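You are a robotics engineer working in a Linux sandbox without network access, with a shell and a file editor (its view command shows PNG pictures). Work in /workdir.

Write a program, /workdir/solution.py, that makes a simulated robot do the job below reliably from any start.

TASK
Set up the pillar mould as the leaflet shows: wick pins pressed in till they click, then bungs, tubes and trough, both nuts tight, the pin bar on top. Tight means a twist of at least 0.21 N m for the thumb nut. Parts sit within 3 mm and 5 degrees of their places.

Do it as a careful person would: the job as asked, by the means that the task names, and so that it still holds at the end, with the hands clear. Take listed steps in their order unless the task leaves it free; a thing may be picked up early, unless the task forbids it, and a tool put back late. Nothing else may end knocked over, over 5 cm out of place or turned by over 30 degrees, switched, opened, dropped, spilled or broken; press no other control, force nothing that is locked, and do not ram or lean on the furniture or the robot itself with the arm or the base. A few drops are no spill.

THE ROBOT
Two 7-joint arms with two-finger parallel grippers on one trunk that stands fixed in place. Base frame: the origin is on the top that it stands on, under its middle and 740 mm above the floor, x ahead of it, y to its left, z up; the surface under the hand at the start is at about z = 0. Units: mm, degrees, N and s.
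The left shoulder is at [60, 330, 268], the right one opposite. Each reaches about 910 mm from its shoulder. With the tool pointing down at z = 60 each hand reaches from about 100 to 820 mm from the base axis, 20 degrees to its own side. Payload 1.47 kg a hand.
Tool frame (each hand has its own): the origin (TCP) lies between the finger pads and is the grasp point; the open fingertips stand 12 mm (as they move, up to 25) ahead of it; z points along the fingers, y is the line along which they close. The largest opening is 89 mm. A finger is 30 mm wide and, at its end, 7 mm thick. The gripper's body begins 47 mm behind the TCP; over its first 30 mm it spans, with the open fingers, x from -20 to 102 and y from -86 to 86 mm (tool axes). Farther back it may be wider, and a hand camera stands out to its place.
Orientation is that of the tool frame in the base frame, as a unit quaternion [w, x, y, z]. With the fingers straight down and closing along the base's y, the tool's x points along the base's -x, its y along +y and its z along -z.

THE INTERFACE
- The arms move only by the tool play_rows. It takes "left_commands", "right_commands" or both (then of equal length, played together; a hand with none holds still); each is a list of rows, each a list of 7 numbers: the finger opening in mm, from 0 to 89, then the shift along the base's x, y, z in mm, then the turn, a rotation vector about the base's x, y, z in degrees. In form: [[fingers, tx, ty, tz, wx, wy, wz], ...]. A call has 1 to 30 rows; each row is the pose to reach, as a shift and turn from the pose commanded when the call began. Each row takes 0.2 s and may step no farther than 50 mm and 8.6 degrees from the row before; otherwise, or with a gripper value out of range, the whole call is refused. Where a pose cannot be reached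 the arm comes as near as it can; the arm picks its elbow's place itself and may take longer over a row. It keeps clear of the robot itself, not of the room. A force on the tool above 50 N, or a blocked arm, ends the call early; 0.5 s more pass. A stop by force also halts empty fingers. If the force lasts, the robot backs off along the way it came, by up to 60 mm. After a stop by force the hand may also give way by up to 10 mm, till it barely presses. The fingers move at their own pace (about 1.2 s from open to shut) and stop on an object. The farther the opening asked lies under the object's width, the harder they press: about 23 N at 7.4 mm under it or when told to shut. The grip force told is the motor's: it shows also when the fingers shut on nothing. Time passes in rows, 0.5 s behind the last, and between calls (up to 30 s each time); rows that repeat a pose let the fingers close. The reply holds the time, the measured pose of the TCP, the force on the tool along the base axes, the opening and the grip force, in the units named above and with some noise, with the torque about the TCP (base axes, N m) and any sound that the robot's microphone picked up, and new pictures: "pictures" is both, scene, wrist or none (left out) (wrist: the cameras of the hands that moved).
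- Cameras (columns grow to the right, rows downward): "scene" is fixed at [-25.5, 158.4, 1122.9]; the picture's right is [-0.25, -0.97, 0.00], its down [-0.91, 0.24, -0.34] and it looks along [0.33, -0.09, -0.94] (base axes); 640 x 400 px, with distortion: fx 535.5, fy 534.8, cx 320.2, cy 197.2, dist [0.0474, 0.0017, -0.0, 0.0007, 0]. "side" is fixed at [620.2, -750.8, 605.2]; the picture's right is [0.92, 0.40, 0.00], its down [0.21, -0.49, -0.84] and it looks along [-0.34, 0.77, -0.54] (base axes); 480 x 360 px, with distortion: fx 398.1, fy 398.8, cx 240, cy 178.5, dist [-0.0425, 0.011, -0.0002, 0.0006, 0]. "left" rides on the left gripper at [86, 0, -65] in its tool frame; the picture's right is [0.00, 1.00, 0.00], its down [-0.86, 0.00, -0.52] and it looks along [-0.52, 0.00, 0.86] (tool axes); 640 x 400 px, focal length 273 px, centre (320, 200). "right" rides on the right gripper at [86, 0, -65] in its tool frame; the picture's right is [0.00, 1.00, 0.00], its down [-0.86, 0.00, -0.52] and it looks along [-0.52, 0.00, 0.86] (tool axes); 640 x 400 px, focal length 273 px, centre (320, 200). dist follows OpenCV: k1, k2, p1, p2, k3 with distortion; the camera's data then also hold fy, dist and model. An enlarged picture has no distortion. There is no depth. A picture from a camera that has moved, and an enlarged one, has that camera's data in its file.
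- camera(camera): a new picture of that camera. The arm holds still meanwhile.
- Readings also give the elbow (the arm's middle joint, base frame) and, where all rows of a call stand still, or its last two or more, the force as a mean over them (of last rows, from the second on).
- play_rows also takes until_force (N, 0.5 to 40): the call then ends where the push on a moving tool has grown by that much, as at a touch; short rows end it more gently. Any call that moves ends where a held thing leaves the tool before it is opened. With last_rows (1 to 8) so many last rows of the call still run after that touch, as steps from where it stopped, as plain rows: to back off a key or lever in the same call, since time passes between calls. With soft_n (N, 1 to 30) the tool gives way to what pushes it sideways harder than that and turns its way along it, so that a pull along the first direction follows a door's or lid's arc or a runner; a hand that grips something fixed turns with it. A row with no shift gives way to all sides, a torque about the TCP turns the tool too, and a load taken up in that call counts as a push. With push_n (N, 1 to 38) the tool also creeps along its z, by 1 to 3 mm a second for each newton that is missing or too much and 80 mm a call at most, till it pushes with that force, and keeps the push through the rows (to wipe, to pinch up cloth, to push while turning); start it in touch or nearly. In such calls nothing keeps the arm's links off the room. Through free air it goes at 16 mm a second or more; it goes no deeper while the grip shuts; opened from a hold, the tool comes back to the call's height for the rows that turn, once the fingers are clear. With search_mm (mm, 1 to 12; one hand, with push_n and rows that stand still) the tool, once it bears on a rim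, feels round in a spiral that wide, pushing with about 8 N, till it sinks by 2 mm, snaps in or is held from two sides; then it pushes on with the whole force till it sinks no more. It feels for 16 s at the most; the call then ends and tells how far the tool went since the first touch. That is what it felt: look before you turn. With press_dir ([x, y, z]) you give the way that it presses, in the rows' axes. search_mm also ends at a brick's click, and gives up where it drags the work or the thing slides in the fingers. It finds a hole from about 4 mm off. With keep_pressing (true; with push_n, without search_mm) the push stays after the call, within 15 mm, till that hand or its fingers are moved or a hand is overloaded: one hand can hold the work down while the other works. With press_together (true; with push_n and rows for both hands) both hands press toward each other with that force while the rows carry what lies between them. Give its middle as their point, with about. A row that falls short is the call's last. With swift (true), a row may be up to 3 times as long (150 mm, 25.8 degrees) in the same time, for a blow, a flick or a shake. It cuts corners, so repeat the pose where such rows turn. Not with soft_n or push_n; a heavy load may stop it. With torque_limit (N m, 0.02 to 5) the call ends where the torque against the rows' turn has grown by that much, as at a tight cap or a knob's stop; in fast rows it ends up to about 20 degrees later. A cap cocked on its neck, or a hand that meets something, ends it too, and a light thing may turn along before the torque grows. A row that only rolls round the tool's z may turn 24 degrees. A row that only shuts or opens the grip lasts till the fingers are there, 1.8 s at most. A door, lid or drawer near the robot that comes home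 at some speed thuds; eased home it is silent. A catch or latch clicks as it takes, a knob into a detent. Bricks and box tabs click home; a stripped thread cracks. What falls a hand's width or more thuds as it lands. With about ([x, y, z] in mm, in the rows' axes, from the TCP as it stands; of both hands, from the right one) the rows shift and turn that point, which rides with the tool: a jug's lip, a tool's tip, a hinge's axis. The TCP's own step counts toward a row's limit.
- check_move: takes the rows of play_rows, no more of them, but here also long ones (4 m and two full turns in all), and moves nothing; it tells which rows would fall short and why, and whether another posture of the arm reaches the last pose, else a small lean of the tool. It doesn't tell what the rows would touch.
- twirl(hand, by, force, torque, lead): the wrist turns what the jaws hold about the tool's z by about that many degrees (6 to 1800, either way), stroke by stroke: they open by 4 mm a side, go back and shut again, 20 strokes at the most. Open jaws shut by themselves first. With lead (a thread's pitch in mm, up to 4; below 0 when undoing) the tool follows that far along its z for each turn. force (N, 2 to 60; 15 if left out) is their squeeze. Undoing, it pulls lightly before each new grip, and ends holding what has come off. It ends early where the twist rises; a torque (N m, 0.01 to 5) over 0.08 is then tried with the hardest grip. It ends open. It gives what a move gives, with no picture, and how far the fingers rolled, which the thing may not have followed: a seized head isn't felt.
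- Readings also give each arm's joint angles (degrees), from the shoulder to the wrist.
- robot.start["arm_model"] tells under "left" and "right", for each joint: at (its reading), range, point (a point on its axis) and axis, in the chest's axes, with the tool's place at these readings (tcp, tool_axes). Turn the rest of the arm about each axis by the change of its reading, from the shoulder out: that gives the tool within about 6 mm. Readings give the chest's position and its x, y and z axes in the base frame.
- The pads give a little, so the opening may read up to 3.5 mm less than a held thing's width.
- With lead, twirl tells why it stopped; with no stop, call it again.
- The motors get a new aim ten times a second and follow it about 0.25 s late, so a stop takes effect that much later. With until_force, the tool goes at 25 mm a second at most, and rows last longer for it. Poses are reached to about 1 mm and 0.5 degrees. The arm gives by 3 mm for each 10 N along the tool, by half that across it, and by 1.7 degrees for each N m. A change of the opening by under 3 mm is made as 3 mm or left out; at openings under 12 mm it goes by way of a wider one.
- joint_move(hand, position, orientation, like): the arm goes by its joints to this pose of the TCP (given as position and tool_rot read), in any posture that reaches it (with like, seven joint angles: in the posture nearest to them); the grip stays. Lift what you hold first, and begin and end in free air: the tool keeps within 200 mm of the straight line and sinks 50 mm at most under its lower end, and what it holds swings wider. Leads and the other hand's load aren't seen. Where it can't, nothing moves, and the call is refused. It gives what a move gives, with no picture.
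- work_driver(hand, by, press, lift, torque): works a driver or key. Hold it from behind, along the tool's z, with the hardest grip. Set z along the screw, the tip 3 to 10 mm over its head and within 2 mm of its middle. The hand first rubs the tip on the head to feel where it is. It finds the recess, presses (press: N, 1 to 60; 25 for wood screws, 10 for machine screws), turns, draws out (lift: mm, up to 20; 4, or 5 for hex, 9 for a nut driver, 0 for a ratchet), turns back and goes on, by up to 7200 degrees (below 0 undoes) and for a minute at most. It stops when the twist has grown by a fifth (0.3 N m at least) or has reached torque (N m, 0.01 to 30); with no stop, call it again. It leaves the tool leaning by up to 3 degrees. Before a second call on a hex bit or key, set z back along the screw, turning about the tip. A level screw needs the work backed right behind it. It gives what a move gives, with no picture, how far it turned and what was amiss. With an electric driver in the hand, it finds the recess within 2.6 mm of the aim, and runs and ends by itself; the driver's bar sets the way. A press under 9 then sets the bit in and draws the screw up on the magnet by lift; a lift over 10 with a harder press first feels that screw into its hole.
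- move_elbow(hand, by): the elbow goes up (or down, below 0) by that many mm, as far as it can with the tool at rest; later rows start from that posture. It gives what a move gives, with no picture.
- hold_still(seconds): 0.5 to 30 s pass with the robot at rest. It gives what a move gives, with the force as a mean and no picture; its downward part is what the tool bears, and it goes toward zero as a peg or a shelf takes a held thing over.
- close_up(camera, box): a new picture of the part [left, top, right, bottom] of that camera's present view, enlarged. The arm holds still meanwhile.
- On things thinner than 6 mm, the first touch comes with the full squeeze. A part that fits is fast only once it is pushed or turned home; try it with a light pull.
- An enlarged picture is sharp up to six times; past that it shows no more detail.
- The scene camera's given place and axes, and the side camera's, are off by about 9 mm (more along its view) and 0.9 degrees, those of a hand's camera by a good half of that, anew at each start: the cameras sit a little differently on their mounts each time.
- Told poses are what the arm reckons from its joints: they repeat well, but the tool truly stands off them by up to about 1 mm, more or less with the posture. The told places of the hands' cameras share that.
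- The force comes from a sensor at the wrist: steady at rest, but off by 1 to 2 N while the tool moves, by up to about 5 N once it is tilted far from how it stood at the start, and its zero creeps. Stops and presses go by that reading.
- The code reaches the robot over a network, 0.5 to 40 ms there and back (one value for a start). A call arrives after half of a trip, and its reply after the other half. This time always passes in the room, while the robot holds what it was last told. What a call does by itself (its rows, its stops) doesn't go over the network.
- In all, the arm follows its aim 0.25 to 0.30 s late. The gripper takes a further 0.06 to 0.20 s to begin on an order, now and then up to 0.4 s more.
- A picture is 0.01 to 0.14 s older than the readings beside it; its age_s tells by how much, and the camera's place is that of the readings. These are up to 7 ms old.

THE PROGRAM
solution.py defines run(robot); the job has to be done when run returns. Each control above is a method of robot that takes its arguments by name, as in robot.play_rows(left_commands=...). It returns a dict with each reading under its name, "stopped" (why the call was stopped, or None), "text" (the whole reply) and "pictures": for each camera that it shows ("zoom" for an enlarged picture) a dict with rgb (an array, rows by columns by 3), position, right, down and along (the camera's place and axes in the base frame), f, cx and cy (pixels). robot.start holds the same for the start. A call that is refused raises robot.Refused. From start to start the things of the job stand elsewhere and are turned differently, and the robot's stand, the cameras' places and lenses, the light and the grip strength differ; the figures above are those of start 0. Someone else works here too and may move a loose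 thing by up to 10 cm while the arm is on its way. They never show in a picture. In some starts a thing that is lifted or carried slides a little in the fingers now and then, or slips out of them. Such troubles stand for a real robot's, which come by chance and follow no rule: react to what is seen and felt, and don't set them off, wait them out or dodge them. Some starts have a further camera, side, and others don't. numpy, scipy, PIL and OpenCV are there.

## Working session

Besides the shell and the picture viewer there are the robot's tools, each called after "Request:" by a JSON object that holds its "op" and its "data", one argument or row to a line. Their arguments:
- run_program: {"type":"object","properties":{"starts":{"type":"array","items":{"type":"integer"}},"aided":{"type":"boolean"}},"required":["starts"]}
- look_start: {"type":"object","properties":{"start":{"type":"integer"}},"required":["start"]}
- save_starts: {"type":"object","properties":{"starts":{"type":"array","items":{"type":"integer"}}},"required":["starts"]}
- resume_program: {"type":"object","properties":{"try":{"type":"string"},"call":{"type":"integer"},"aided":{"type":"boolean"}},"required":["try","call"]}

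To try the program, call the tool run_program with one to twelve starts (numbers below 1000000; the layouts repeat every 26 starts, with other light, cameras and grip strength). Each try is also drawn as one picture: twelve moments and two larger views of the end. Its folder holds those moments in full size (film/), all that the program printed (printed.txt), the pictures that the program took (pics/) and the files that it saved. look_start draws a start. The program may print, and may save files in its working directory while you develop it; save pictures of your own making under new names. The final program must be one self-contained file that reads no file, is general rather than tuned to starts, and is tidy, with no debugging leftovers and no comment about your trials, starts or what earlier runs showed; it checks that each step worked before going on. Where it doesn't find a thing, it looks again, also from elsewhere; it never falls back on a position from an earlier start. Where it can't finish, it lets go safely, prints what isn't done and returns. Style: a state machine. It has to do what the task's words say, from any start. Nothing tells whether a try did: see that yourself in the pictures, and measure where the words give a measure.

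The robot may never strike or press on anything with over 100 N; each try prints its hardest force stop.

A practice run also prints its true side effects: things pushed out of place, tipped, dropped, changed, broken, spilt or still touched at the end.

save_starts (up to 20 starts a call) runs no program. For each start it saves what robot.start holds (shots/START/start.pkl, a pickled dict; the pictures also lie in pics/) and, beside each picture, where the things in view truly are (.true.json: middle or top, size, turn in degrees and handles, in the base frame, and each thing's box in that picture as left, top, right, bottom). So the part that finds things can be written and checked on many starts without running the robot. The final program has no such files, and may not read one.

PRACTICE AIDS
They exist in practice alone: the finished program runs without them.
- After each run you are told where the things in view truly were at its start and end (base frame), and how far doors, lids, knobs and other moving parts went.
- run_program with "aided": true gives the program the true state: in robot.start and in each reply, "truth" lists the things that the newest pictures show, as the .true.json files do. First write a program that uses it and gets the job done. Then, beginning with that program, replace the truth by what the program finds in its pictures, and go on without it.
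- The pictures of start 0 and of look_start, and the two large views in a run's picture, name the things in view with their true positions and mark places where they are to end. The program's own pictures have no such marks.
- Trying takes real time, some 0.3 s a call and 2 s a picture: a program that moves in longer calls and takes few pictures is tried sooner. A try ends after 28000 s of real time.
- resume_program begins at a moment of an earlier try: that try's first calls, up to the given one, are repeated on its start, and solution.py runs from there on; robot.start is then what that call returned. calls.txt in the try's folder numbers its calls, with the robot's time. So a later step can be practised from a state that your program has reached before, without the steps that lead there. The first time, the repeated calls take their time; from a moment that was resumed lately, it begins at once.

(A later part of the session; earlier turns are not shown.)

```bash
cd /workdir && wc -l src/*.py && cat build.sh mkexp.sh mkfull.sh ed.py && cat src/a_geometry.py src/b_view.py
```

```text
  205 src/a_geometry.py
  152 src/b_view.py
  111 src/c_find.py
  174 src/c_pose.py
  176 src/d_arm.py
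  311 src/e_room.py
   98 src/e_upright.py
  581 src/f_job.py
 1808 total
#!/bin/bash
# build.sh [snapshot.pkl]  -> solution.py with the debugging harness;  build.sh final -> clean
cd /workdir; cat src/[a-z]_*.py > solution.py
[ "$1" = final ] && exit
cat dbg2.py >> solution.py
python3 -c "import sys; print('RESUME =', repr(open(sys.argv[1],'rb').read()) if len(sys.argv)>1 else None)" $1 >> solution.py
#!/bin/bash
# mkexp.sh snapshot.pkl < body : an experiment on top of the program; body defines exp(job)
./build.sh $1; cat until.txt >> solution.py; tee last_exp.txt >> solution.py; cat >> solution.py <<'F'
def run(robot):
    job=Job(Spy(robot)); restore(job,_p.loads(RESUME)); exp(job)
F
#!/bin/bash
# mkfull.sh < body : an experiment from the start; body defines exp(job)
./build.sh; cat until.txt >> solution.py; tee last_exp.txt >> solution.py; cat >> solution.py <<'F'
def run(robot):
    job=Job(Spy(robot)); exp(job); log('END real %.0f'%(_t.time()-job.robot.t0))
F
def sub(f,a,b,n=1):
    s=open(f).read(); assert a in s,(f,a); open(f,'w').write(s.replace(a,b) if n==0 else s.replace(a,b,n))
def cut(f,a,b,new):
    s=open(f).read(); i=s.index(a); j=s.index(b,i) if b else len(s); open(f,'w').write(s[:i]+new+s[j:])
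A,B,C,D,E,J=['/workdir/src/'+x for x in ('a_geometry.py','b_view.py','c_find.py','d_arm.py','e_room.py','f_job.py')]
"""Sets up the pillar mould: pins, bungs, tubes, trough, nuts and pin bar, in that order.

Both hand cameras are calibrated on the mould's sockets, the table is surveyed, and a state
machine then fetches each part, fits it and checks it. Lengths are in mm, angles in degrees.
"""
import re
from collections import Counter
from copy import copy
from dataclasses import dataclass, replace
from functools import partial
from itertools import combinations, islice, product

import cv2
import numpy as np
from scipy.ndimage import gaussian_filter, maximum_filter
from scipy.optimize import least_squares
from scipy.spatial.transform import Rotation

UP = np.array([0.0, 0.0, 1.0])
TOOL_DOWN = np.diag([-1.0, 1.0, -1.0])
CAMERA_AT = np.array([86.0, 0.0, -65.0])
CAMERA_AXES = np.array([[0.0, 1.0, 0.0], [-0.8561, 0.0, -0.5168], [-0.5168, 0.0, 0.8561]])
PICTURE, FOCAL = np.array([640, 400]), 273.0
COLUMNS = np.array([[60.0, 330.0, 0.0], [60.0, -330.0, 0.0]])
CARRY_HEIGHT = 285.0
BACK_WALL, WALL_GAP = 725.0, 22.0    # the wall ahead, and the gap between the table's left edge and the wall there


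# ---------------------------------------------------------------- geometry

def turn(vector):
    return Rotation.from_rotvec(vector, degrees=True).as_matrix()


def turn_of(matrix):
    return Rotation.from_matrix(matrix).as_rotvec(degrees=True)


def heading(degrees):
    angle = np.radians(degrees)
    return np.stack([np.cos(angle), np.sin(angle), np.zeros_like(angle)], -1)


def bearing(vector):
    return float(np.degrees(np.arctan2(vector[1], vector[0])))


def wrap(degrees, period=360.0):
    return (degrees + period / 2) % period - period / 2


def at(point, z):
    return np.array([point[0], point[1], z], float)


def apart(a, b):
    return float(np.hypot(a[0] - b[0], a[1] - b[1]))


def unit(vectors):
    return vectors / (np.linalg.norm(vectors, axis=-1, keepdims=True) + 1e-9)


def attitude(yaw, lean=0.0):
    """Fingers down, the camera looking toward yaw; a lean tips the fingers that way too."""
    return turn([0, 0, yaw]) @ turn([0, -lean, 0]) @ TOOL_DOWN


def yaw_of(tool):
    return bearing(tool[:, 1]) - 90


def finger_reach(gap):
    """How far the fingertips stand ahead of the TCP."""
    return float(np.interp(gap, [0, 12, 26, 40, 60, 75, 89], [24.4, 25.3, 25.1, 24.0, 20.9, 17.0, 12.0]))


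@dataclass(eq=False)
class Pose:
    """Where something stands: the middle of its foot, and the direction of its length."""
    centre: np.ndarray
    yaw: float = 0.0

    def point(self, along=0.0, z=0.0, across=0.0):
        return self.centre + along * heading(self.yaw) + across * heading(self.yaw + 90) + z * UP


# ---------------------------------------------------------------- the parts

def bright(colours):
    return colours[..., 0].copy()


def dark(colours):
    return -colours[..., 0]


def warm(colours):
    return (colours[..., 0] - colours[..., 2]) / (colours.sum(-1) + 30)


def ruddy(colours):
    return (colours[..., 0] - colours[..., 1]) / (colours.sum(-1) + 30)


@dataclass(frozen=True)
class Marks:
    """A row of level circles by which a thing is measured; shade falls outward across their rims."""
    places: tuple
    z: float
    radius: float
    shade: object


@dataclass(frozen=True, eq=False)
class Kind:
    """A thing's size and marks, how it is gripped and where it goes on the mould."""
    name: str
    length: float
    width: float
    height: float
    marks: Marks = None
    tip: float = 0.0        # the fingertips' height over its foot
    opening: float = 0.0    # of the fingers, before the grip
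    gap: float = 0.0        # what the fingers read when they hold it
    slots: tuple = ()       # its places along the base
    above: float = 0.0      # the height of its foot just before it meets the mould
    seat: float = 0.0       # the height of its foot when it is home

    @property
    def long(self):
        return self.length > self.width


SOCKETS, STUDS, MIDDLE = (-100.0, -50.0, 0.0, 50.0, 100.0), (-160.0, 160.0), (0.0,)
BASE = Kind("base", 360, 90, 12, Marks(SOCKETS, 22, 5.3, bright))
POST, SOCKET = Kind("post", 15, 15, 126), Kind("socket", 11, 11, 22)
LEAFLET = Kind("leaflet", 425, 24, 0)
BLOCK = Kind("block", 200, 39, 28, Marks((-80.0, -40.0, 0.0, 40.0, 80.0), 28, 2.7, dark))
PIN = Kind("pin", 4, 4, 135, None, 77.3, 24, 4, SOCKETS, 28, 12.5)
BUNG = Kind("bung", 34, 34, 20, Marks(MIDDLE, 20, 2.25, dark), 8.8, 42, 21, SOCKETS, 152, 12)
TUBE = Kind("tube", 32, 32, 90, Marks(MIDDLE, 90, 14, dark), 67.3, 48, 31, SOCKETS, 156, 16)
TROUGH = Kind("trough", 350, 52, 16, Marks(SOCKETS, 3.8, 11.6, warm), 3.6, 61, 52, MIDDLE, 155, 106)
NUT = Kind("nut", 30, 30, 24, Marks(MIDDLE, 24, 3.7, dark), 12.2, 46, 29, STUDS, 132, 111)
BAR = Kind("bar", 260, 18, 16, Marks(SOCKETS, 16, 3.4, dark), 4.5, 27, 18, MIDDLE, 154, 122)
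ORDER = (PIN, BUNG, TUBE, TROUGH, NUT, BAR)
LYING_TUBE = Kind("lying tube", 90, 22, 24)
PIN_FOOT = 6.0
RIMS = {PIN: ((0, 2), (135, 2)), BUNG: ((0, 17), (4, 17), (20, 10.5)), TUBE: ((0, 16), (90, 16)),
        NUT: ((0, 8.2), (12, 14.8), (24, 14.8))}    # the height and radius of the circles that span each round part
FLANGES = Marks(SOCKETS, 16, 17, ruddy)


@dataclass(eq=False)
class Thing(Pose):
    kind: Kind = None

    def middle(self):
        return self.point(z=self.kind.height / 2)

    def outline_distance(self, points):
        """How far these points lie outside its footprint."""
        offset = np.asarray(points, float)[..., :2] - self.centre[:2]
        if not self.kind.long:
            return np.linalg.norm(offset, axis=-1) - self.kind.width / 2
        beyond = np.abs(offset @ heading(self.yaw + np.array([0, 90]))[:, :2].T) - [self.kind.length / 2, self.kind.width / 2]
        return np.linalg.norm(np.maximum(beyond, 0), axis=-1) + np.minimum(beyond.max(-1), 0)

    def surface(self):
        """Points on its top and down its sides."""
        length, width, height = self.kind.length, self.kind.width, self.kind.height
        if self.kind.long:
            grid = np.meshgrid(*(np.linspace(-size / 2, size / 2, int(size / 9) + 2) for size in (length, width)))
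            return self.point(grid[0].reshape(-1, 1), height, grid[1].reshape(-1, 1))
        ring = width / 2 * heading(np.linspace(0, 360, int(width / 2.5) + 4, endpoint=False))
        return np.vstack([self.point(z=z) + ring for z in np.arange(height, 5, -20)] + [self.point(z=height)])


@dataclass(eq=False)
class Fallen(Thing):
    """A round part that does not stand upright; its axis runs from its foot to its top."""
    axis: np.ndarray = None

    def point(self, along=0.0, z=0.0, across=0.0):
        return self.centre + z * self.axis

    def tilt(self):
        return float(np.degrees(np.arccos(np.clip(self.axis[2], -1, 1))))

    def end_for_end(self):
        return Fallen(self.point(z=self.kind.height), self.yaw + 180, self.kind, -self.axis)

    def outline_distance(self, points):
        offset, run = (np.asarray(points, float) - self.centre)[..., :2], self.kind.height * self.axis[:2]
        share = np.clip(offset @ run / (run @ run + 1e-6), 0, 1)
        return np.linalg.norm(offset - share[..., None] * run, axis=-1) - self.kind.width / 2

    def surface(self):
        side = heading(self.yaw + 90)
        ring = heading(np.arange(0, 360, 30.0))[:, :2] @ np.array([side, np.cross(self.axis, side)])
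        heights, radii = np.array(RIMS[self.kind]).T
        return np.vstack([self.point(z=z) + np.interp(z, heights, radii) * ring
                          for z in np.linspace(0, self.kind.height, int(self.kind.height / 6) + 2)])


# ---------------------------------------------------------------- pictures

class View:
    """A hand camera's picture, placed in the base frame by way of the camera's mount."""

    def __init__(self, picture, tcp, gap, mount):
        self.rgb, self.gap = picture["rgb"].astype(np.float32), gap
        self.f, self.centre = picture["f"], np.array([picture["cx"], picture["cy"]])
        told = np.array([picture["right"], picture["down"], picture["along"]]).T @ CAMERA_AXES
        self.tool, self.tcp = Rotation.from_matrix(told).as_matrix(), np.array(tcp, float)
        self.wood = wood_tint(self.rgb)
        self.set_mount(mount)

    def set_mount(self, mount):
        self.place = self.tcp + self.tool @ (CAMERA_AT + mount[:3])
        self.axes = turn(mount[3:]) @ CAMERA_AXES @ self.tool.T

    def project(self, points):
        seen = (np.asarray(points, float) - self.place) @ self.axes.T
        return self.centre + self.f * seen[..., :2] / np.maximum(seen[..., 2:], 1e-3)

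    def shows(self, points, margin=0.0):
        pixels = self.project(points)
        return ((pixels > margin) & (pixels < np.array(self.rgb.shape[1::-1]) - margin)).all(-1)

    def behind_fingers(self, points):
        """Whether the hand's own fingers hide these points."""
        eye = (self.place - self.tcp) @ self.tool
        sight = (points - self.place) @ self.tool
        hidden = np.zeros(sight.shape[:-1], bool)
        for face in (-16.0, 0.0, 16.0):
            share = (face - eye[0]) / np.minimum(sight[..., 0], -1e-6)
            side = np.abs(eye[1] + share * sight[..., 1]) - self.gap / 2
            back = finger_reach(self.gap) + 2 - eye[2] - share * sight[..., 2]
            hidden |= (share < 1) & (back > 0) & (side > -2) & (side < 10 + 0.6 * back)
        return hidden

    def grain(self, point):
        """The size of a pixel at this point."""
        return float((point - self.place) @ self.axes[2] / self.f)

    def at_height(self, point, z):
        """Where the line of sight to this point passes the height z."""
        return self.place + (point - self.place) * (z - self.place[2]) / (point[2] - self.place[2])

    def sample(self, points, layer=None):
        pixels = (self.project(points) - 0.5).astype(np.float32)
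        return cv2.remap(self.rgb if layer is None else layer, pixels[..., 0], pixels[..., 1], cv2.INTER_LINEAR, borderMode=cv2.BORDER_REPLICATE)

    def plan(self, centre, half, step, yaw=0.0):
        """The picture laid flat on the level square round centre: its colours and their places."""
        along, across = (np.arange(-h, h + step / 2, step) for h in np.broadcast_to(half, 2))
        places = centre + along[:, None, None] * heading(yaw) + across[None, :, None] * heading(yaw + 90)
        return self.sample(places), places


def ring_map(plan, radius):
    """From -1 to 1: how steadily the plan darkens outward on a circle of this radius (in cells)."""
    smooth = cv2.GaussianBlur(plan, (0, 0), 0.8)
    down, right = cv2.Sobel(smooth, cv2.CV_32F, 0, 1), cv2.Sobel(smooth, cv2.CV_32F, 1, 0)
    size = np.hypot(down, right)
    size += np.percentile(size, 80) + 1e-6
    rows, columns = np.mgrid[-int(radius + 3):int(radius + 4), -int(radius + 3):int(radius + 4)]
    rows, columns = rows - rows.mean(), columns - columns.mean()
    distance = np.hypot(rows, columns) + 1e-9
    weight = np.exp(-0.5 * ((distance - radius) / 0.8) ** 2)
    weight /= weight.sum() * distance
    return -(cv2.filter2D(down / size, -1, weight * rows) + cv2.filter2D(right / size, -1, weight * columns))


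def best_place(score, places):
    cell = np.unravel_index(score.argmax(), score.shape)
    return places[cell].copy(), float(score[cell])


def fit_circle(view, shade, centre, radius, reach):
    """Fits a level circle to the edge where shade(colours) falls outward.

    Gives its centre, its radius and the share of its rim that was found.
    """
    centre, spokes = np.array(centre, float), heading(np.arange(0, 360, 4.0))
    pixel = max(view.grain(centre), 0.1)
    slope, index = np.c_[spokes[:, :2], np.ones(len(spokes))], np.arange(len(spokes))
    for width in (max(reach, 2.5 * pixel), max(reach / 2, 2.5 * pixel), 2.5 * pixel):
        steps = np.arange(-width - 2 * pixel, width + 2 * pixel, pixel / 2)
        profile = shade(view.sample(centre + spokes[:, None] * (radius + steps)[None, :, None]))
        fall = cv2.GaussianBlur(-np.gradient(profile, axis=1), (9, 1), 1.5)
        peak = fall[:, 3:-3].argmax(1) + 3
        before, top, after = (fall[index, peak + k] for k in (-1, 0, 1))
        edge = steps[peak] + np.clip((before - after) / np.minimum(2 * (before - 2 * top + after), -1e-9), -1, 1) * pixel / 2
        weight = np.ones(len(edge))
        for _ in range(10):
            change = np.linalg.lstsq(slope * weight[:, None], edge * weight, rcond=None)[0]
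            miss = edge - slope @ change
            weight = (1 + (miss / max(0.3 * pixel, np.median(np.abs(miss)))) ** 2) ** -0.75
        centre[:2] += change[:2]
        radius += change[2]
    return centre, radius, float(np.mean((np.abs(miss) < max(0.8 * pixel, 0.02 * radius, 0.25)) & (top > 0)))


def find_marks(view, pose, marks, slack):
    """The marks that this picture shows within slack of their places, as pairs of place and centre."""
    step = marks.radius / 10
    shown = [along for along in marks.places
             if view.shows(pose.point(along, marks.z), 20) and not view.behind_fingers(pose.point(along, marks.z))]
    maps = []
    for along in shown:
        colours, places = view.plan(pose.point(along, marks.z), slack + 1.5 * marks.radius, step)
        inside = np.linalg.norm(places - pose.point(along, marks.z), axis=-1) < slack
        maps.append((ring_map(marks.shade(colours), 10) * inside, places))
    if not maps:
        return []
    play = 2 * int(2.5 / step) + 1
    together = sum(maximum_filter(score, play) for score, _ in maps)
    near = maximum_filter(together >= together.max() - 1e-6, play)
    found = []
    for along, (score, places) in zip(shown, maps):
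        centre, strength = best_place(score * near, places)
        if strength > 0.33 and view.shows(centre, 5 + marks.radius / view.grain(centre)):
            centre, radius, share = fit_circle(view, marks.shade, centre, marks.radius, 0.15 * marks.radius)
            if share > 0.55 and abs(radius - marks.radius) < 0.4 + 0.08 * marks.radius:
                found.append((along, centre))
    return found


def measure(view, pose, marks, slack):
    """The pose that the marks in this picture give, or None where it shows none."""
    found = find_marks(view, pose, marks, slack)
    if not found:
        return None
    alongs, centres = (np.array(part) for part in zip(*found))
    yaw = pose.yaw
    if np.ptp(alongs) >= 80:
        yaw += wrap(bearing((alongs - alongs.mean()) @ centres) - yaw)
    return Pose(at(np.median(centres - alongs[:, None] * heading(yaw), axis=0), pose.centre[2]), yaw)


def adjust(sightings, base, mount):
    """The camera's mount and the base's pose that fit the pixels of the sockets best, and the misfit."""
    def misses(x):
        pose, out = Pose(at(x[6:8], 0), x[8]), []
        for view, pixels in sightings:
            view.set_mount(x[:6])
            for along, pixel in pixels:
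                point = pose.point(along, BASE.marks.z)
                out.append((view.project(point) - pixel) * view.grain(point))
        return np.r_[np.ravel(out), x[:3] / 100, x[3:6] / 5]

    fit = least_squares(misses, np.r_[mount, base.centre[:2], base.yaw], loss="soft_l1", f_scale=0.3)
    return fit.x[:6], Pose(at(fit.x[6:8], 0), fit.x[8]), float(np.percentile(np.abs(misses(fit.x)[:-6]), 80))
```

```bash
cd /workdir && cat src/c_find.py
```

```text
# ---------------------------------------------------------------- finding things

def tints(colours):
    """Red against green, green against blue, and brightness, as logarithms."""
    logs = np.log(colours + 8)
    return np.stack([logs[..., 0] - logs[..., 1], logs[..., 1] - logs[..., 2], logs[..., 1]], -1)


def wood_tint(rgb):
    """The tint of the table top, which is what most of the warm pixels show."""
    tint = tints(cv2.blur(rgb, (5, 5))[::4, ::4]).reshape(-1, 3)
    wooden = tint[(tint[:, 0] > 0.15) & (tint[:, 1] > 0.15) & (tint[:, 2] > 3.7)]
    return np.median(wooden if len(wooden) > 100 else tint, axis=0)


def qualities(colours, wood):
    """How red, tan, grey and so on these colours are: 0 for the table, about 1 for a part."""
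    tint = tints(colours)
    reddish, golden, light = tint[..., 0], tint[..., 1], tint[..., 2] - wood[2]
    hue = golden - reddish * wood[1] / wood[0]
    grey = np.clip((0.7 - (reddish + golden) / (wood[0] + wood[1])) / 0.45, 0, 1)
    green = np.clip((0.25 * golden + wood[0] - 0.33 - reddish) / 0.15, 0, 1)
    glare = np.clip((light - 0.5) / 0.3, 0, 1)
    tan = np.minimum(hue / 0.13, (wood[0] + 0.02 - reddish) / 0.1)
    return {"red": -hue / 0.6, "tan": tan * (1 - grey), "grey": grey, "green": green * (1 - glare),
            "brass": np.maximum((hue - 0.15) / 0.3 * (1 - grey), glare), "dark": (-light - 0.3) / 0.6}


def overhead(views, centre, half, step):
    """Qualities of the level patch round centre, as most of the views see them, and their places."""
    layers = {}
    for view in views:
        colours, places = view.plan(centre, half, step)
        unseen = ~view.shows(places) | view.behind_fingers(places)
        for name, layer in qualities(cv2.GaussianBlur(colours, (0, 0), 0.6), view.wood).items():
            layers.setdefault(name, []).append(np.where(unseen, np.inf, np.clip(layer, 0, 1)))
    seen = np.isfinite(layers["red"]).sum(0)
    middle = np.stack([np.maximum(seen - 1, 0) // 2, seen // 2]).clip(0, len(views) - 1)
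    maps = {name: np.where(seen > 0, np.take_along_axis(np.sort(stack, 0), middle, 0).mean(0), 0).astype(np.float32)
            for name, stack in layers.items()}
    return dict(maps, seen=seen > 0), places


def band(layer, step, inner, outer):
    """The mean of a layer between two radii round each cell."""
    reach = int(outer / step) + 1
    distance = np.hypot(*np.mgrid[-reach:reach + 1, -reach:reach + 1]) * step
    kernel = np.clip((outer - distance) / step + 0.5, 0, 1) * np.clip((distance - inner) / step + 0.5, 0, 1)
    return cv2.filter2D(layer, -1, kernel / kernel.sum())


def round_score(kind, maps, step):
    """How well each cell does as the middle of this round thing."""
    if kind is BUNG:
        return band(maps["red"], step, 3, 13) - band(maps["red"], step, 22, 28)
    if kind is NUT:
        return band(maps["brass"], step, 5, 13) - band(maps["brass"], step, 20, 26)
    rim = band(maps["grey"], step, 14, 16) - band(maps["grey"], step, 18, 21)
    hollow = band(maps["dark"], step, -1, 12) - band(maps["dark"], step, 14.5, 16)
    return 1.5 * np.minimum(rim, hollow)


def long_score(kind, maps, step, yaw):
    """How well each cell does as the middle of this long thing, lying at this yaw."""
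    layer = maps[{BASE: "green", BLOCK: "tan", BAR: "tan"}.get(kind, "grey")]
    side = int(np.hypot(*layer.shape))
    spin = np.array([heading(yaw + 90), heading(yaw)])[:, 1::-1]
    warp = np.c_[spin, side / 2 - spin @ (np.array(layer.shape[::-1]) - 1) / 2]
    upright = cv2.warpAffine(np.dstack([layer, maps["seen"]]).astype(np.float32), warp, (side, side))

    def mean(length, width, along=0.0, across=0.0):
        box = cv2.blur(upright, (2 * round(width / step / 2 - 0.5) + 1, 2 * round(length / step / 2 - 0.5) + 1))
        return np.roll(box[..., 0] / (0.3 + 0.7 * np.maximum(box[..., 1], 0.45)), (-round(along / step), -round(across / step)), (0, 1))

    near, far = (mean(kind.length, 10, across=way * (kind.width / 2 + 10)) for way in (1, -1))
    ends = sum(mean(20, kind.width, along=way * (kind.length / 2 + 12)) for way in (1, -1))
    flanks = near + 1 - far if kind is LEAFLET else np.maximum(near, far)
    score = mean(kind.length, kind.width - 2) - 0.15 * ends - flanks
    return cv2.warpAffine(score, warp, layer.shape[::-1], flags=cv2.INTER_LINEAR | cv2.WARP_INVERSE_MAP)


def search(kind, views, centre, half, least=0.5):
    """Poses where this kind of thing stands in the level patch round centre, the likeliest first."""
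    step = 3.0 if kind.long else 1.5
    level = {TROUGH: 6.0, BUNG: 15.0}.get(kind, kind.height)
    maps, places = overhead(views, centre + level * UP, np.add(half, kind.length / 2 + 15), step)
    yaws = np.arange(0, 180, 2.5) if kind.long else [0.0]
    scores = np.array([long_score(kind, maps, step, yaw) if kind.long else round_score(kind, maps, step) for yaw in yaws])
    score, which = scores.max(0), scores.argmax(0)
    score[(np.abs(places - at(centre, 0))[..., :2] > half).any(-1)] = 0
    score *= score == maximum_filter(score, 7)
    found = []
    for cell in np.argsort(-score, axis=None)[:np.count_nonzero(score > least)]:
        place = places.reshape(-1, 3)[cell]
        if all(apart(place, other.centre) > max(0.6 * kind.length, 28) for other in found):
            found.append(Pose(at(place, centre[2]), float(yaws[which.flat[cell]])))
    return found


def table_edge(views):
    """How far to the left the table top is seen to reach: a wall may stand right behind it."""
    layers = []
    for view in views:
        colours, places = view.plan(np.array([330.0, 680.0, 0.0]), (200, 300), 2.0)
        unseen = ~view.shows(places) | view.behind_fingers(places)
        layers.append(np.ma.array(tints(colours)[..., :2].sum(-1), mask=unseen))
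    colour = np.ma.vstack(layers)
    profile = np.where(colour.count(0) > 40, np.ma.median(colour, axis=0).filled(0), 0)
    return float(places[0, np.cumsum(profile - 0.68 * np.median(profile[:40])).argmax(), 1])
```

```bash
cd /workdir && cat src/c_pose.py src/d_arm.py
```

```text
# ---------------------------------------------------------------- things that have fallen

FLANKS = {PIN: 3.6, TUBE: 15.5}
BORES = {BUNG: (5.5, 2.25), NUT: (3.7, 3.7)}


def climb(score, middles, axes, length, reach):
    """Improves poses by random steps that shrink from reach mm; gives the best one and its score."""
    chance = np.random.default_rng(0)
    for size in np.geomspace(reach, 0.25, 30):
        steps = chance.normal(0, size, (2, len(axes), max(24, 400 // len(axes)), 3))
        steps[:, :, 0] = 0
        middles, axes = middles[:, None] + 0.6 * steps[0], unit(axes[:, None] + steps[1] * 2 / length)
        values = score(middles.reshape(-1, 3), axes.reshape(-1, 3), size).reshape(steps.shape[1:3])
        kept = np.argsort(-values.max(1))[:max(len(values) * 7 // 8, 1)]
        middles, axes = (part[kept, values[kept].argmax(1)] for part in (middles, axes))
    return middles[0], axes[0], float(values.max())


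def lump_layers(view, kind):
    """Where the picture has the colour of a bung or a nut (0 to 1), and the logarithm of its red."""
    colours = cv2.GaussianBlur(view.rgb, (0, 0), 0.8)
    quality = qualities(colours, view.wood)
    mask = 2 * quality["red"] - 0.3 if kind is BUNG else np.maximum(quality["brass"], (tints(colours)[..., 1] - view.wood[1] - 0.2) / 0.3)
    return np.clip(mask, 0, 1).astype(np.float32), np.log(colours[..., 0] + 8)


def lump_score(kind, views, layers, middles, axes, blur):
    """How well the outline and the bore of a bung or nut in these poses fit the pictures."""
    heights, radii = (np.array(RIMS[kind]) - [kind.height / 2, 0]).T
    total = 0.0
    for view, (mask, light) in zip(views, layers):
        sight = unit(middles[0] - view.place)
        across = unit(np.cross(sight, view.axes[1]))
        ways = heading(np.arange(0, 360, 15.0))[:, :2] @ np.array([across, np.cross(sight, across)])
        along, facing = axes @ ways.T, -axes @ sight
        spokes = ways - along[..., None] * axes[:, None]
        rim = (along[..., None] * heights + np.linalg.norm(spokes, axis=-1)[..., None] * radii).argmax(-1)
        spokes = unit(spokes)
        points = middles[:, None] + heights[rim, None] * axes[:, None] + radii[rim, None] * spokes
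        for step in (0.5 + 0.4 * blur, 1.5 + blur):
            total += (view.sample(points - step * ways, mask) - 0.5 * view.sample(points + step * ways, mask)).mean(1) / 2
        end = (middles + np.sign(facing)[:, None] * axes * kind.height / 2)[:, None]
        bore = np.take(BORES[kind], (facing > 0).astype(int))[:, None, None]
        inside, outside = (view.sample(end + radius * spokes[:, ::2], light) for radius in (0.6 * bore, bore + 1.2 + 0.6 * blur))
        total += 0.4 * np.minimum(2 * np.abs(facing), 1) * (np.clip((outside - inside) / 0.6, -1, 1).mean(1) - 0.4)
    lowest = (middles[:, 2:] + axes[:, 2:] * heights - np.hypot(axes[:, :1], axes[:, 1:2]) * radii).min(1)
    return total / len(views) + 0.03 * np.minimum(lowest + 1.5, 0)


def find_lumps(kind, views, centre, half):
    """Bungs or nuts round centre, however they lie, as (middle, axis, score)."""
    layers = [lump_layers(view, kind) for view in views]
    side, heights = np.arange(-half, half + 1, 3.0), np.arange(4, 150, 3.0)
    grid = at(centre, 0) + np.stack(np.meshgrid(side, side, heights, indexing="ij"), -1)
    hull = np.sort([view.sample(grid.reshape(-1, len(heights), 3), mask) for view, (mask, _) in zip(views, layers)], 0)
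    bulk = gaussian_filter((0.4 * hull[0] + 0.6 * hull[1]).reshape(grid.shape[:3]), 2.2)
    axes = unit(np.array([way for way in product((-1, 0, 1), repeat=3) if any(way)] + 3 * [UP, -UP]))
    found = []
    while bulk.max() > 0.4 and len(found) < 12:
        peak = grid.reshape(-1, 3)[bulk.argmax()]
        found.append(climb(partial(lump_score, kind, views, layers), np.tile(peak, (len(axes), 1)), axes, 40, 4.0))
        bulk[(np.linalg.norm(grid - peak, axis=-1) < 12) | (np.linalg.norm(grid - found[-1][0], axis=-1) < 18)] = 0
    return found


def unlike(one, other):
    """How far apart two tints are; 1 is a plain difference."""
    return np.linalg.norm((one - other) * [5.0, 5.0, 1.6], axis=-1)


def streak(kind, middle, left, right, wood):
    """From 0 to 1: whether these tints are bare metal that stands out from what is on both sides."""
    metal = np.clip((0.8 - (middle[..., 0] + middle[..., 1]) / (wood[0] + wood[1])) / 0.4, 0, 1)
    if kind is PIN:
        return metal * np.tanh(np.minimum(unlike(middle, left), unlike(middle, right)))
    return metal * np.prod([np.tanh(np.maximum((middle - side) @ [0, -2.5, 2.5], 0)) for side in (left, right)], 0) ** 0.5


def rod_score(kind, views, middles, axes, blur):
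    """How well a pin or tube in these poses follows an even streak of bare metal that stops at both ends."""
    radius, half = kind.width / 2, kind.height / 2
    stations = np.r_[np.linspace(2 + blur - half, half - 2 - blur, 16), -half - 2 - blur, half + 2 + blur, -half - 9, half + 9]
    line, scores = middles[:, None] + stations[:, None] * axes[:, None], []
    for view in views:
        across = unit(np.cross(axes, middles - view.place))[:, None]
        face = np.cross(axes[:, None], across)
        left, right = (tints(view.sample(line + way * FLANKS[kind] * across)) for way in (-1, 1))
        lanes = np.array([tints(view.sample(line + radius * (share * across + np.sqrt(1 - share ** 2) * face))) for share in (-0.4, 0, 0.4)])
        found = streak(kind, lanes, left, right, view.wood).mean(0)
        if kind is PIN:
            scores.append(found[:, :16].mean(1) + 0.15 * (found[:, [0, 15]].mean(1) - 3 * found[:, 16:].mean(1)))
        else:
            even = np.exp(-1.5 * unlike(lanes[:, :, :16], np.median(lanes[:, :, :16], axis=2, keepdims=True)).mean(0))
            ends = np.tanh(unlike(lanes[:, :, [0, 15]], lanes[:, :, 16:18])) * even[:, [0, 15]]
            scores.append(0.7 * (found[:, :16] * even).mean(1) + 0.4 * ends.mean((0, 2)))
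    lowest = middles[:, 2] - half * np.abs(axes[:, 2]) - radius * np.hypot(axes[:, 0], axes[:, 1])
    return 0.7 * np.mean(scores, 0) + 0.3 * np.min(scores, 0) + 0.03 * np.minimum(lowest + 0.5, 0)


def streaks_in(view, kind, centre, half):
    """Where this picture, laid flat, shows streaks as long as a pin or tube: their ends, the likeliest first."""
    step, count, found = FLANKS[kind] / 4, round(kind.height / 4), []
    along, across = np.arange(-half, half, 4.0), np.arange(-half, half, step)
    for yaw in np.arange(0, 180, 1.5 if kind is PIN else 6):
        places = at(centre, 12) + along[:, None, None] * heading(yaw) + across[None, :, None] * heading(yaw + 90)
        tint = tints(cv2.blur(view.sample(places), (1, 3)))
        layer = streak(kind, tint, np.roll(tint, 4, 1), np.roll(tint, -4, 1), view.wood) * view.shows(places)
        score = 2.5 * cv2.blur(layer, (3, count)) - 2.25 * cv2.blur(layer, (3, count * 3 // 2))
        peaks = (score == maximum_filter(score, (count, 9))) & (score > 0.15)
        found += [(value, place, yaw) for value, place in zip(score[peaks], places[peaks])]
    kept = []
    for _, place, yaw in sorted(found, key=lambda one: -one[0]):
        if all(abs(wrap(yaw - way, 180)) > 12 or apart(place, other) > 0.4 * kind.height for other, way in kept):
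            kept.append((place, yaw))
    return [place + np.outer([-0.5, 0.5], kind.height * heading(yaw)) for place, yaw in kept[:4]]


def find_rods(kind, views, centre, half):
    """Pins or tubes that lie round centre, as (middle, axis, score)."""
    score, found = partial(rod_score, kind, views), []
    heights = np.array(list(product(np.r_[0:30:2.0, 30:70:4.0] + kind.width / 2, repeat=2)))
    for view in views:
        for ends in streaks_in(view, kind, centre, half + 0.8 * kind.height):
            first, second = (view.at_height(end, z[:, None]) for end, z in zip(ends, heights.T))
            middles, axes = (first + second) / 2, unit(second - first)
            best = np.argsort(-score(middles, axes, 5))[:6]
            found.append(climb(score, middles[best], axes[best], kind.height, 2 + kind.width / 6))
    return found


def find_standing_tubes(views, centre, half):
    """Tubes that stand round centre, on the table or on something, as (middle, axis, score)."""
    layers = [overhead(views, at(centre, z + TUBE.height), half + 25, 1.0) for z in np.arange(0, 40, 2.0)]
    score = np.array([round_score(TUBE, maps, 1.0) for maps, _ in layers])
    peaks = (score == maximum_filter(score, (41, 25, 25))) & (score > 0.5)
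    tops = np.array([places for _, places in layers])[peaks]
    return [(top - TUBE.height / 2 * UP, UP, value) for top, value in zip(tops, score[peaks])]


def locate(kind, views, centre, half):
    """The things of this kind that views from several sides show round centre, the likeliest first."""
    if len(views) < 2:
        return []
    if kind.long:
        return [Thing(pose.centre, pose.yaw, kind) for z in (0, kind.seat) for pose in search(kind, views, at(centre, z), half, 0.4)]
    found = (find_lumps if kind in BORES else find_rods)(kind, views, centre, half)
    found += find_standing_tubes(views, centre, half) if kind is TUBE else []
    things = []
    for middle, axis, score in sorted(found, key=lambda one: -one[2]):
        if score > (0.68 if kind in BORES else 0.55):
            foot = middle - kind.height / 2 * axis
            level = next((z for z in (0, BASE.height, BLOCK.height) if abs(foot[2] - z) < 2.5), foot[2])
            things.append(Thing(at(middle, level), 0.0, kind) if axis[2] > 0.97 else Fallen(foot, bearing(axis), kind, axis))
    return things


def pointedness(view, end, outward):
    """From -1 to 1: whether the pin's end that this picture shows is blunt or comes to a point."""
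    along, across = np.arange(-16, 6, 0.25), np.arange(-5, 5.1, 0.2)
    patch = tints(view.sample(end + along[:, None, None] * outward + across[:, None] * unit(np.cross(outward, end - view.place))))
    patch = (patch - np.linspace(patch[:, :4].mean(1), patch[:, -4:].mean(1), len(across), axis=1)) * [3.0, 3.0, 1.6]
    shaft = patch[along < -8].mean(0)
    weight = np.linalg.norm(shaft, axis=-1) ** 2
    middle, misfits = across @ weight / weight.sum(), []
    for taper in (1.3, 5.0):
        errors = []
        for tip in np.arange(-4, 4, 0.25):
            width = np.interp(tip - along, [-0.4, 0, taper], [0.01, 0.3, 1])
            model = np.stack([np.interp(middle + (across - middle) / width[:, None], across, part, 0, 0) for part in shaft.T], -1)
            errors.append(((patch - model * (width > 0.02)[:, None, None])[along > -8] ** 2).sum())
        misfits.append(min(errors))
    return (misfits[0] - misfits[1]) / sum(misfits)
# ---------------------------------------------------------------- the arms

class Chain:
    """One arm's kinematics, from the model that the robot gives at the start."""

    def __init__(self, start, name):
        model, chest = start["arm_model"][name], np.array(start["chest position"], float)
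        to_base = np.array(start["chest axes"], float).T
        self.zero, self.limits = np.array(model["at"], float), np.array(model["range"], float)
        self.points = np.array(model["point"], float) @ to_base.T + chest
        self.axes = np.array(model["axis"], float) @ to_base.T
        self.axes /= np.linalg.norm(self.axes, axis=1, keepdims=True)
        self.tcp = to_base @ model["tcp"] + chest
        self.tool = Rotation.from_matrix(to_base @ np.array(model["tool_axes"], float).T).as_matrix()

    def forward(self, joints):
        """The joints' points and axes, the TCP and the tool's axes at these angles."""
        turns = turn(self.axes * (joints - self.zero)[:, None])
        spin, shift, points, axes = np.eye(3), np.zeros(3), [], []
        for point, axis, own in zip(self.points, self.axes, turns):
            points.append(spin @ point + shift)
            axes.append(spin @ axis)
            spin = spin @ own
            shift = points[-1] - spin @ point
        return np.array(points), np.array(axes), spin @ self.tcp + shift, spin @ self.tool

    def inverse(self, place, tool, seed, locked=2):
        """Angles near the seed that reach the pose without rolling the upper arm, or None."""
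        joints = np.array(seed, float)
        freedom = np.where(np.arange(7) == locked, 0.02, 1.0)
        for _ in range(40):
            points, axes, tcp, now = self.forward(joints)
            miss = np.r_[(place - tcp) / 300, np.radians(turn_of(tool @ now.T))]
            if np.linalg.norm(miss) < 1e-3:
                joints[6] = wrap(joints[6])
                inside = (joints > self.limits[:, 0] + 2) & (joints < self.limits[:, 1] - 2)
                return joints if inside.all() else None
            slope = np.vstack([np.cross(axes, tcp - points).T / 300, axes.T]) * freedom
            step = np.degrees(freedom * (slope.T @ np.linalg.solve(slope @ slope.T + 1e-3 * np.eye(6), miss)))
            joints += step * min(1.0, 25 / np.abs(step).max())
        return None


class Stuck(Exception):
    """The job cannot go on."""


class Slipped(Exception):
    """The held thing has left the fingers."""


class Hand:
    """One arm with its gripper and camera. It keeps the pose last commanded as its aim."""

    def __init__(self, robot, name, sounds):
        self.robot, self.name, self.side = robot, name, 1 if name == "left" else -1
        self.chain = Chain(robot.start, name)
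        self.shoulder = at(self.chain.points[0], 0)
        self.mount, self.wood, self.opening, self.loaded, self.sounds = np.zeros(6), None, 89.0, False, sounds
        self.read(robot.start)
        self.aim, self.aim_tool = self.place, self.tool

    def read(self, reply):
        w, x, y, z = reply[self.name + "_tool_rot"]
        self.place, self.tool = np.array(reply[self.name + "_position"], float), Rotation.from_quat([x, y, z, w]).as_matrix()
        self.joints, self.gap = np.array(reply[self.name + "_joint angles"], float), reply[self.name + "_finger_gap"]
        self.stopped, self.text = reply["stopped"], reply["text"]
        self.touched = "as much as was asked" in self.text
        self.sounds += re.findall(r"\w+", " ".join(re.findall(r"heard: (.*)", self.text)))
        if self.loaded and ("left the tool" in self.text or self.gap < self.opening + 1.5):
            self.aim, self.aim_tool, self.loaded = self.place, self.tool, False
            raise Slipped

    def follow(self, reply, place, tool, straight=True):
        """Takes in the reply to a move toward this pose, and tells whether the hand got there.

        The motors ignore the last millimetre of a move, so only a miss across its way corrects the aim.
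        """
        way = place - self.aim
        self.read(reply)
        miss, twist = self.place - place, turn_of(self.tool @ tool.T)
        short = way * (miss @ way) / max(way @ way, 1.0)
        arrived = not self.stopped and np.linalg.norm(miss) < 4 and np.linalg.norm(twist) < 2
        if arrived:
            trust = (0.3 if np.linalg.norm(miss - short) < 1 else 0.7) * (straight and np.linalg.norm(way) > 5)
            self.aim, self.aim_tool = place + trust * (miss - short), turn(trust * twist) @ tool
        elif self.touched and np.linalg.norm(twist) < 2:
            self.aim, self.aim_tool = place + short, tool
        else:
            self.aim, self.aim_tool = self.place, self.tool
        return arrived

    def is_at(self, place, tool):
        return np.linalg.norm(place - self.aim) < 1.5 and np.linalg.norm(turn_of(tool @ self.aim_tool.T)) < 0.7

    def eye(self):
        return self.place + self.tool @ (CAMERA_AT + self.mount[:3])

    def azimuth(self, place):
        return bearing(place - self.shoulder)

    def posture(self, place, tool):
        """The joint angles for this pose with the arm in an upright plane, or None."""
        return self.chain.inverse(place, tool, [-self.side * self.azimuth(place), -10, 0, 140, 0, 50, 0])

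    def row(self, place, tool):
        return [float(value) for value in (self.opening, *(place - self.aim), *turn_of(tool @ self.aim_tool.T))]

    def reaches(self, places, tool):
        reply = self.robot.check_move(**{self.name + "_commands": [self.row(place, tool) for place in places]})
        return "fall short" not in reply["text"]

    def move(self, place, tool=None, step=40.0, **options):
        """Goes straight to the pose, step mm a row; False where it was stopped or fell short."""
        tool = self.aim_tool if tool is None else tool
        while True:
            whole = np.array(self.row(place, tool))
            if np.abs(whole[1:]).max() < 0.12:
                return True
            count = int(max(1, np.ceil(np.linalg.norm(whole[1:4]) / step), np.ceil(np.linalg.norm(whole[4:]) / 7.5)))
            rows = [np.r_[whole[0], whole[1:] * k / count] for k in range(1, min(count, 30) + 1)]
            reply = self.robot.play_rows(**{self.name + "_commands": [row.tolist() for row in rows]}, **options)
            arrived = self.follow(reply, self.aim + rows[-1][1:4], turn(rows[-1][4:]) @ self.aim_tool)
            if not arrived or count <= 30:
                return arrived

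    def feel(self, place, tool=None, force=4.0, step=5.0):
        """Goes slowly to the pose; False where it touched something on the way."""
        return self.move(place, tool, step, until_force=force)

    def push(self, place, tool, force):
        """Presses down for a moment, steering back to this pose, off which the load bends the arm."""
        shift, twist = at(place - self.place, 0), turn_of(tool @ self.tool.T)
        rows = [[self.opening, *map(float, share * np.r_[shift, twist])] for share in (0.4, 0.8, 1, 1)]
        self.read(self.robot.play_rows(**{self.name + "_commands": rows}, push_n=force, press_dir=[0, 0, -1]))
        self.aim, self.aim_tool = at(self.aim + shift, self.place[2]), turn(twist) @ self.aim_tool

    def swing(self, place, tool):
        """Goes by the joints to the pose; False where the arm finds no way."""
        x, y, z, w = Rotation.from_matrix(tool).as_quat().tolist()
        try:
            reply = self.robot.joint_move(hand=self.name, position=place.tolist(), orientation=[w, x, y, z],
                                          like=self.posture(place, tool).tolist())
        except self.robot.Refused:
            self.stopped = None
            return False
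        if not reply["stopped"]:
            self.read(reply)
            reply = self.robot.hold_still(seconds=0.5)
        return self.follow(reply, place, tool, straight=False)

    def grip(self, opening):
        self.opening, self.loaded = float(opening), False
        self.read(self.robot.play_rows(**{self.name + "_commands": [self.row(self.aim, self.aim_tool)] * 2}))

    def twirl(self, **options):
        self.read(self.robot.twirl(hand=self.name, **options))
        self.aim, self.aim_tool, self.opening = self.place, self.tool, float(self.gap)

    def look(self, target=None, span=None):
        """A picture: the whole view, or enlarged so that it shows span mm round the target."""
        seen = None if target is None else (turn(self.mount[3:]) @ CAMERA_AXES
                                            @ (self.tool.T @ (target - self.place) - CAMERA_AT - self.mount[:3]))
        size = 40 if seen is None else int(np.clip(np.ceil(FOCAL * span / max(seen[2], 1) / 5), 7, 40))
        if size == 40:
            reply = self.robot.camera(camera=self.name)
        else:
            half = size * np.array([8, 5])
            middle = np.clip(PICTURE / 2 + FOCAL * seen[:2] / seen[2], half, PICTURE - half).astype(int)
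            reply = self.robot.close_up(camera=self.name, box=[*map(int, middle - half), *map(int, middle + half)])
        view = View(reply["pictures"][self.name if size == 40 else "zoom"], self.place, self.gap, self.mount)
        if self.wood is not None:
            view.wood[:2] = self.wood
        return view
```

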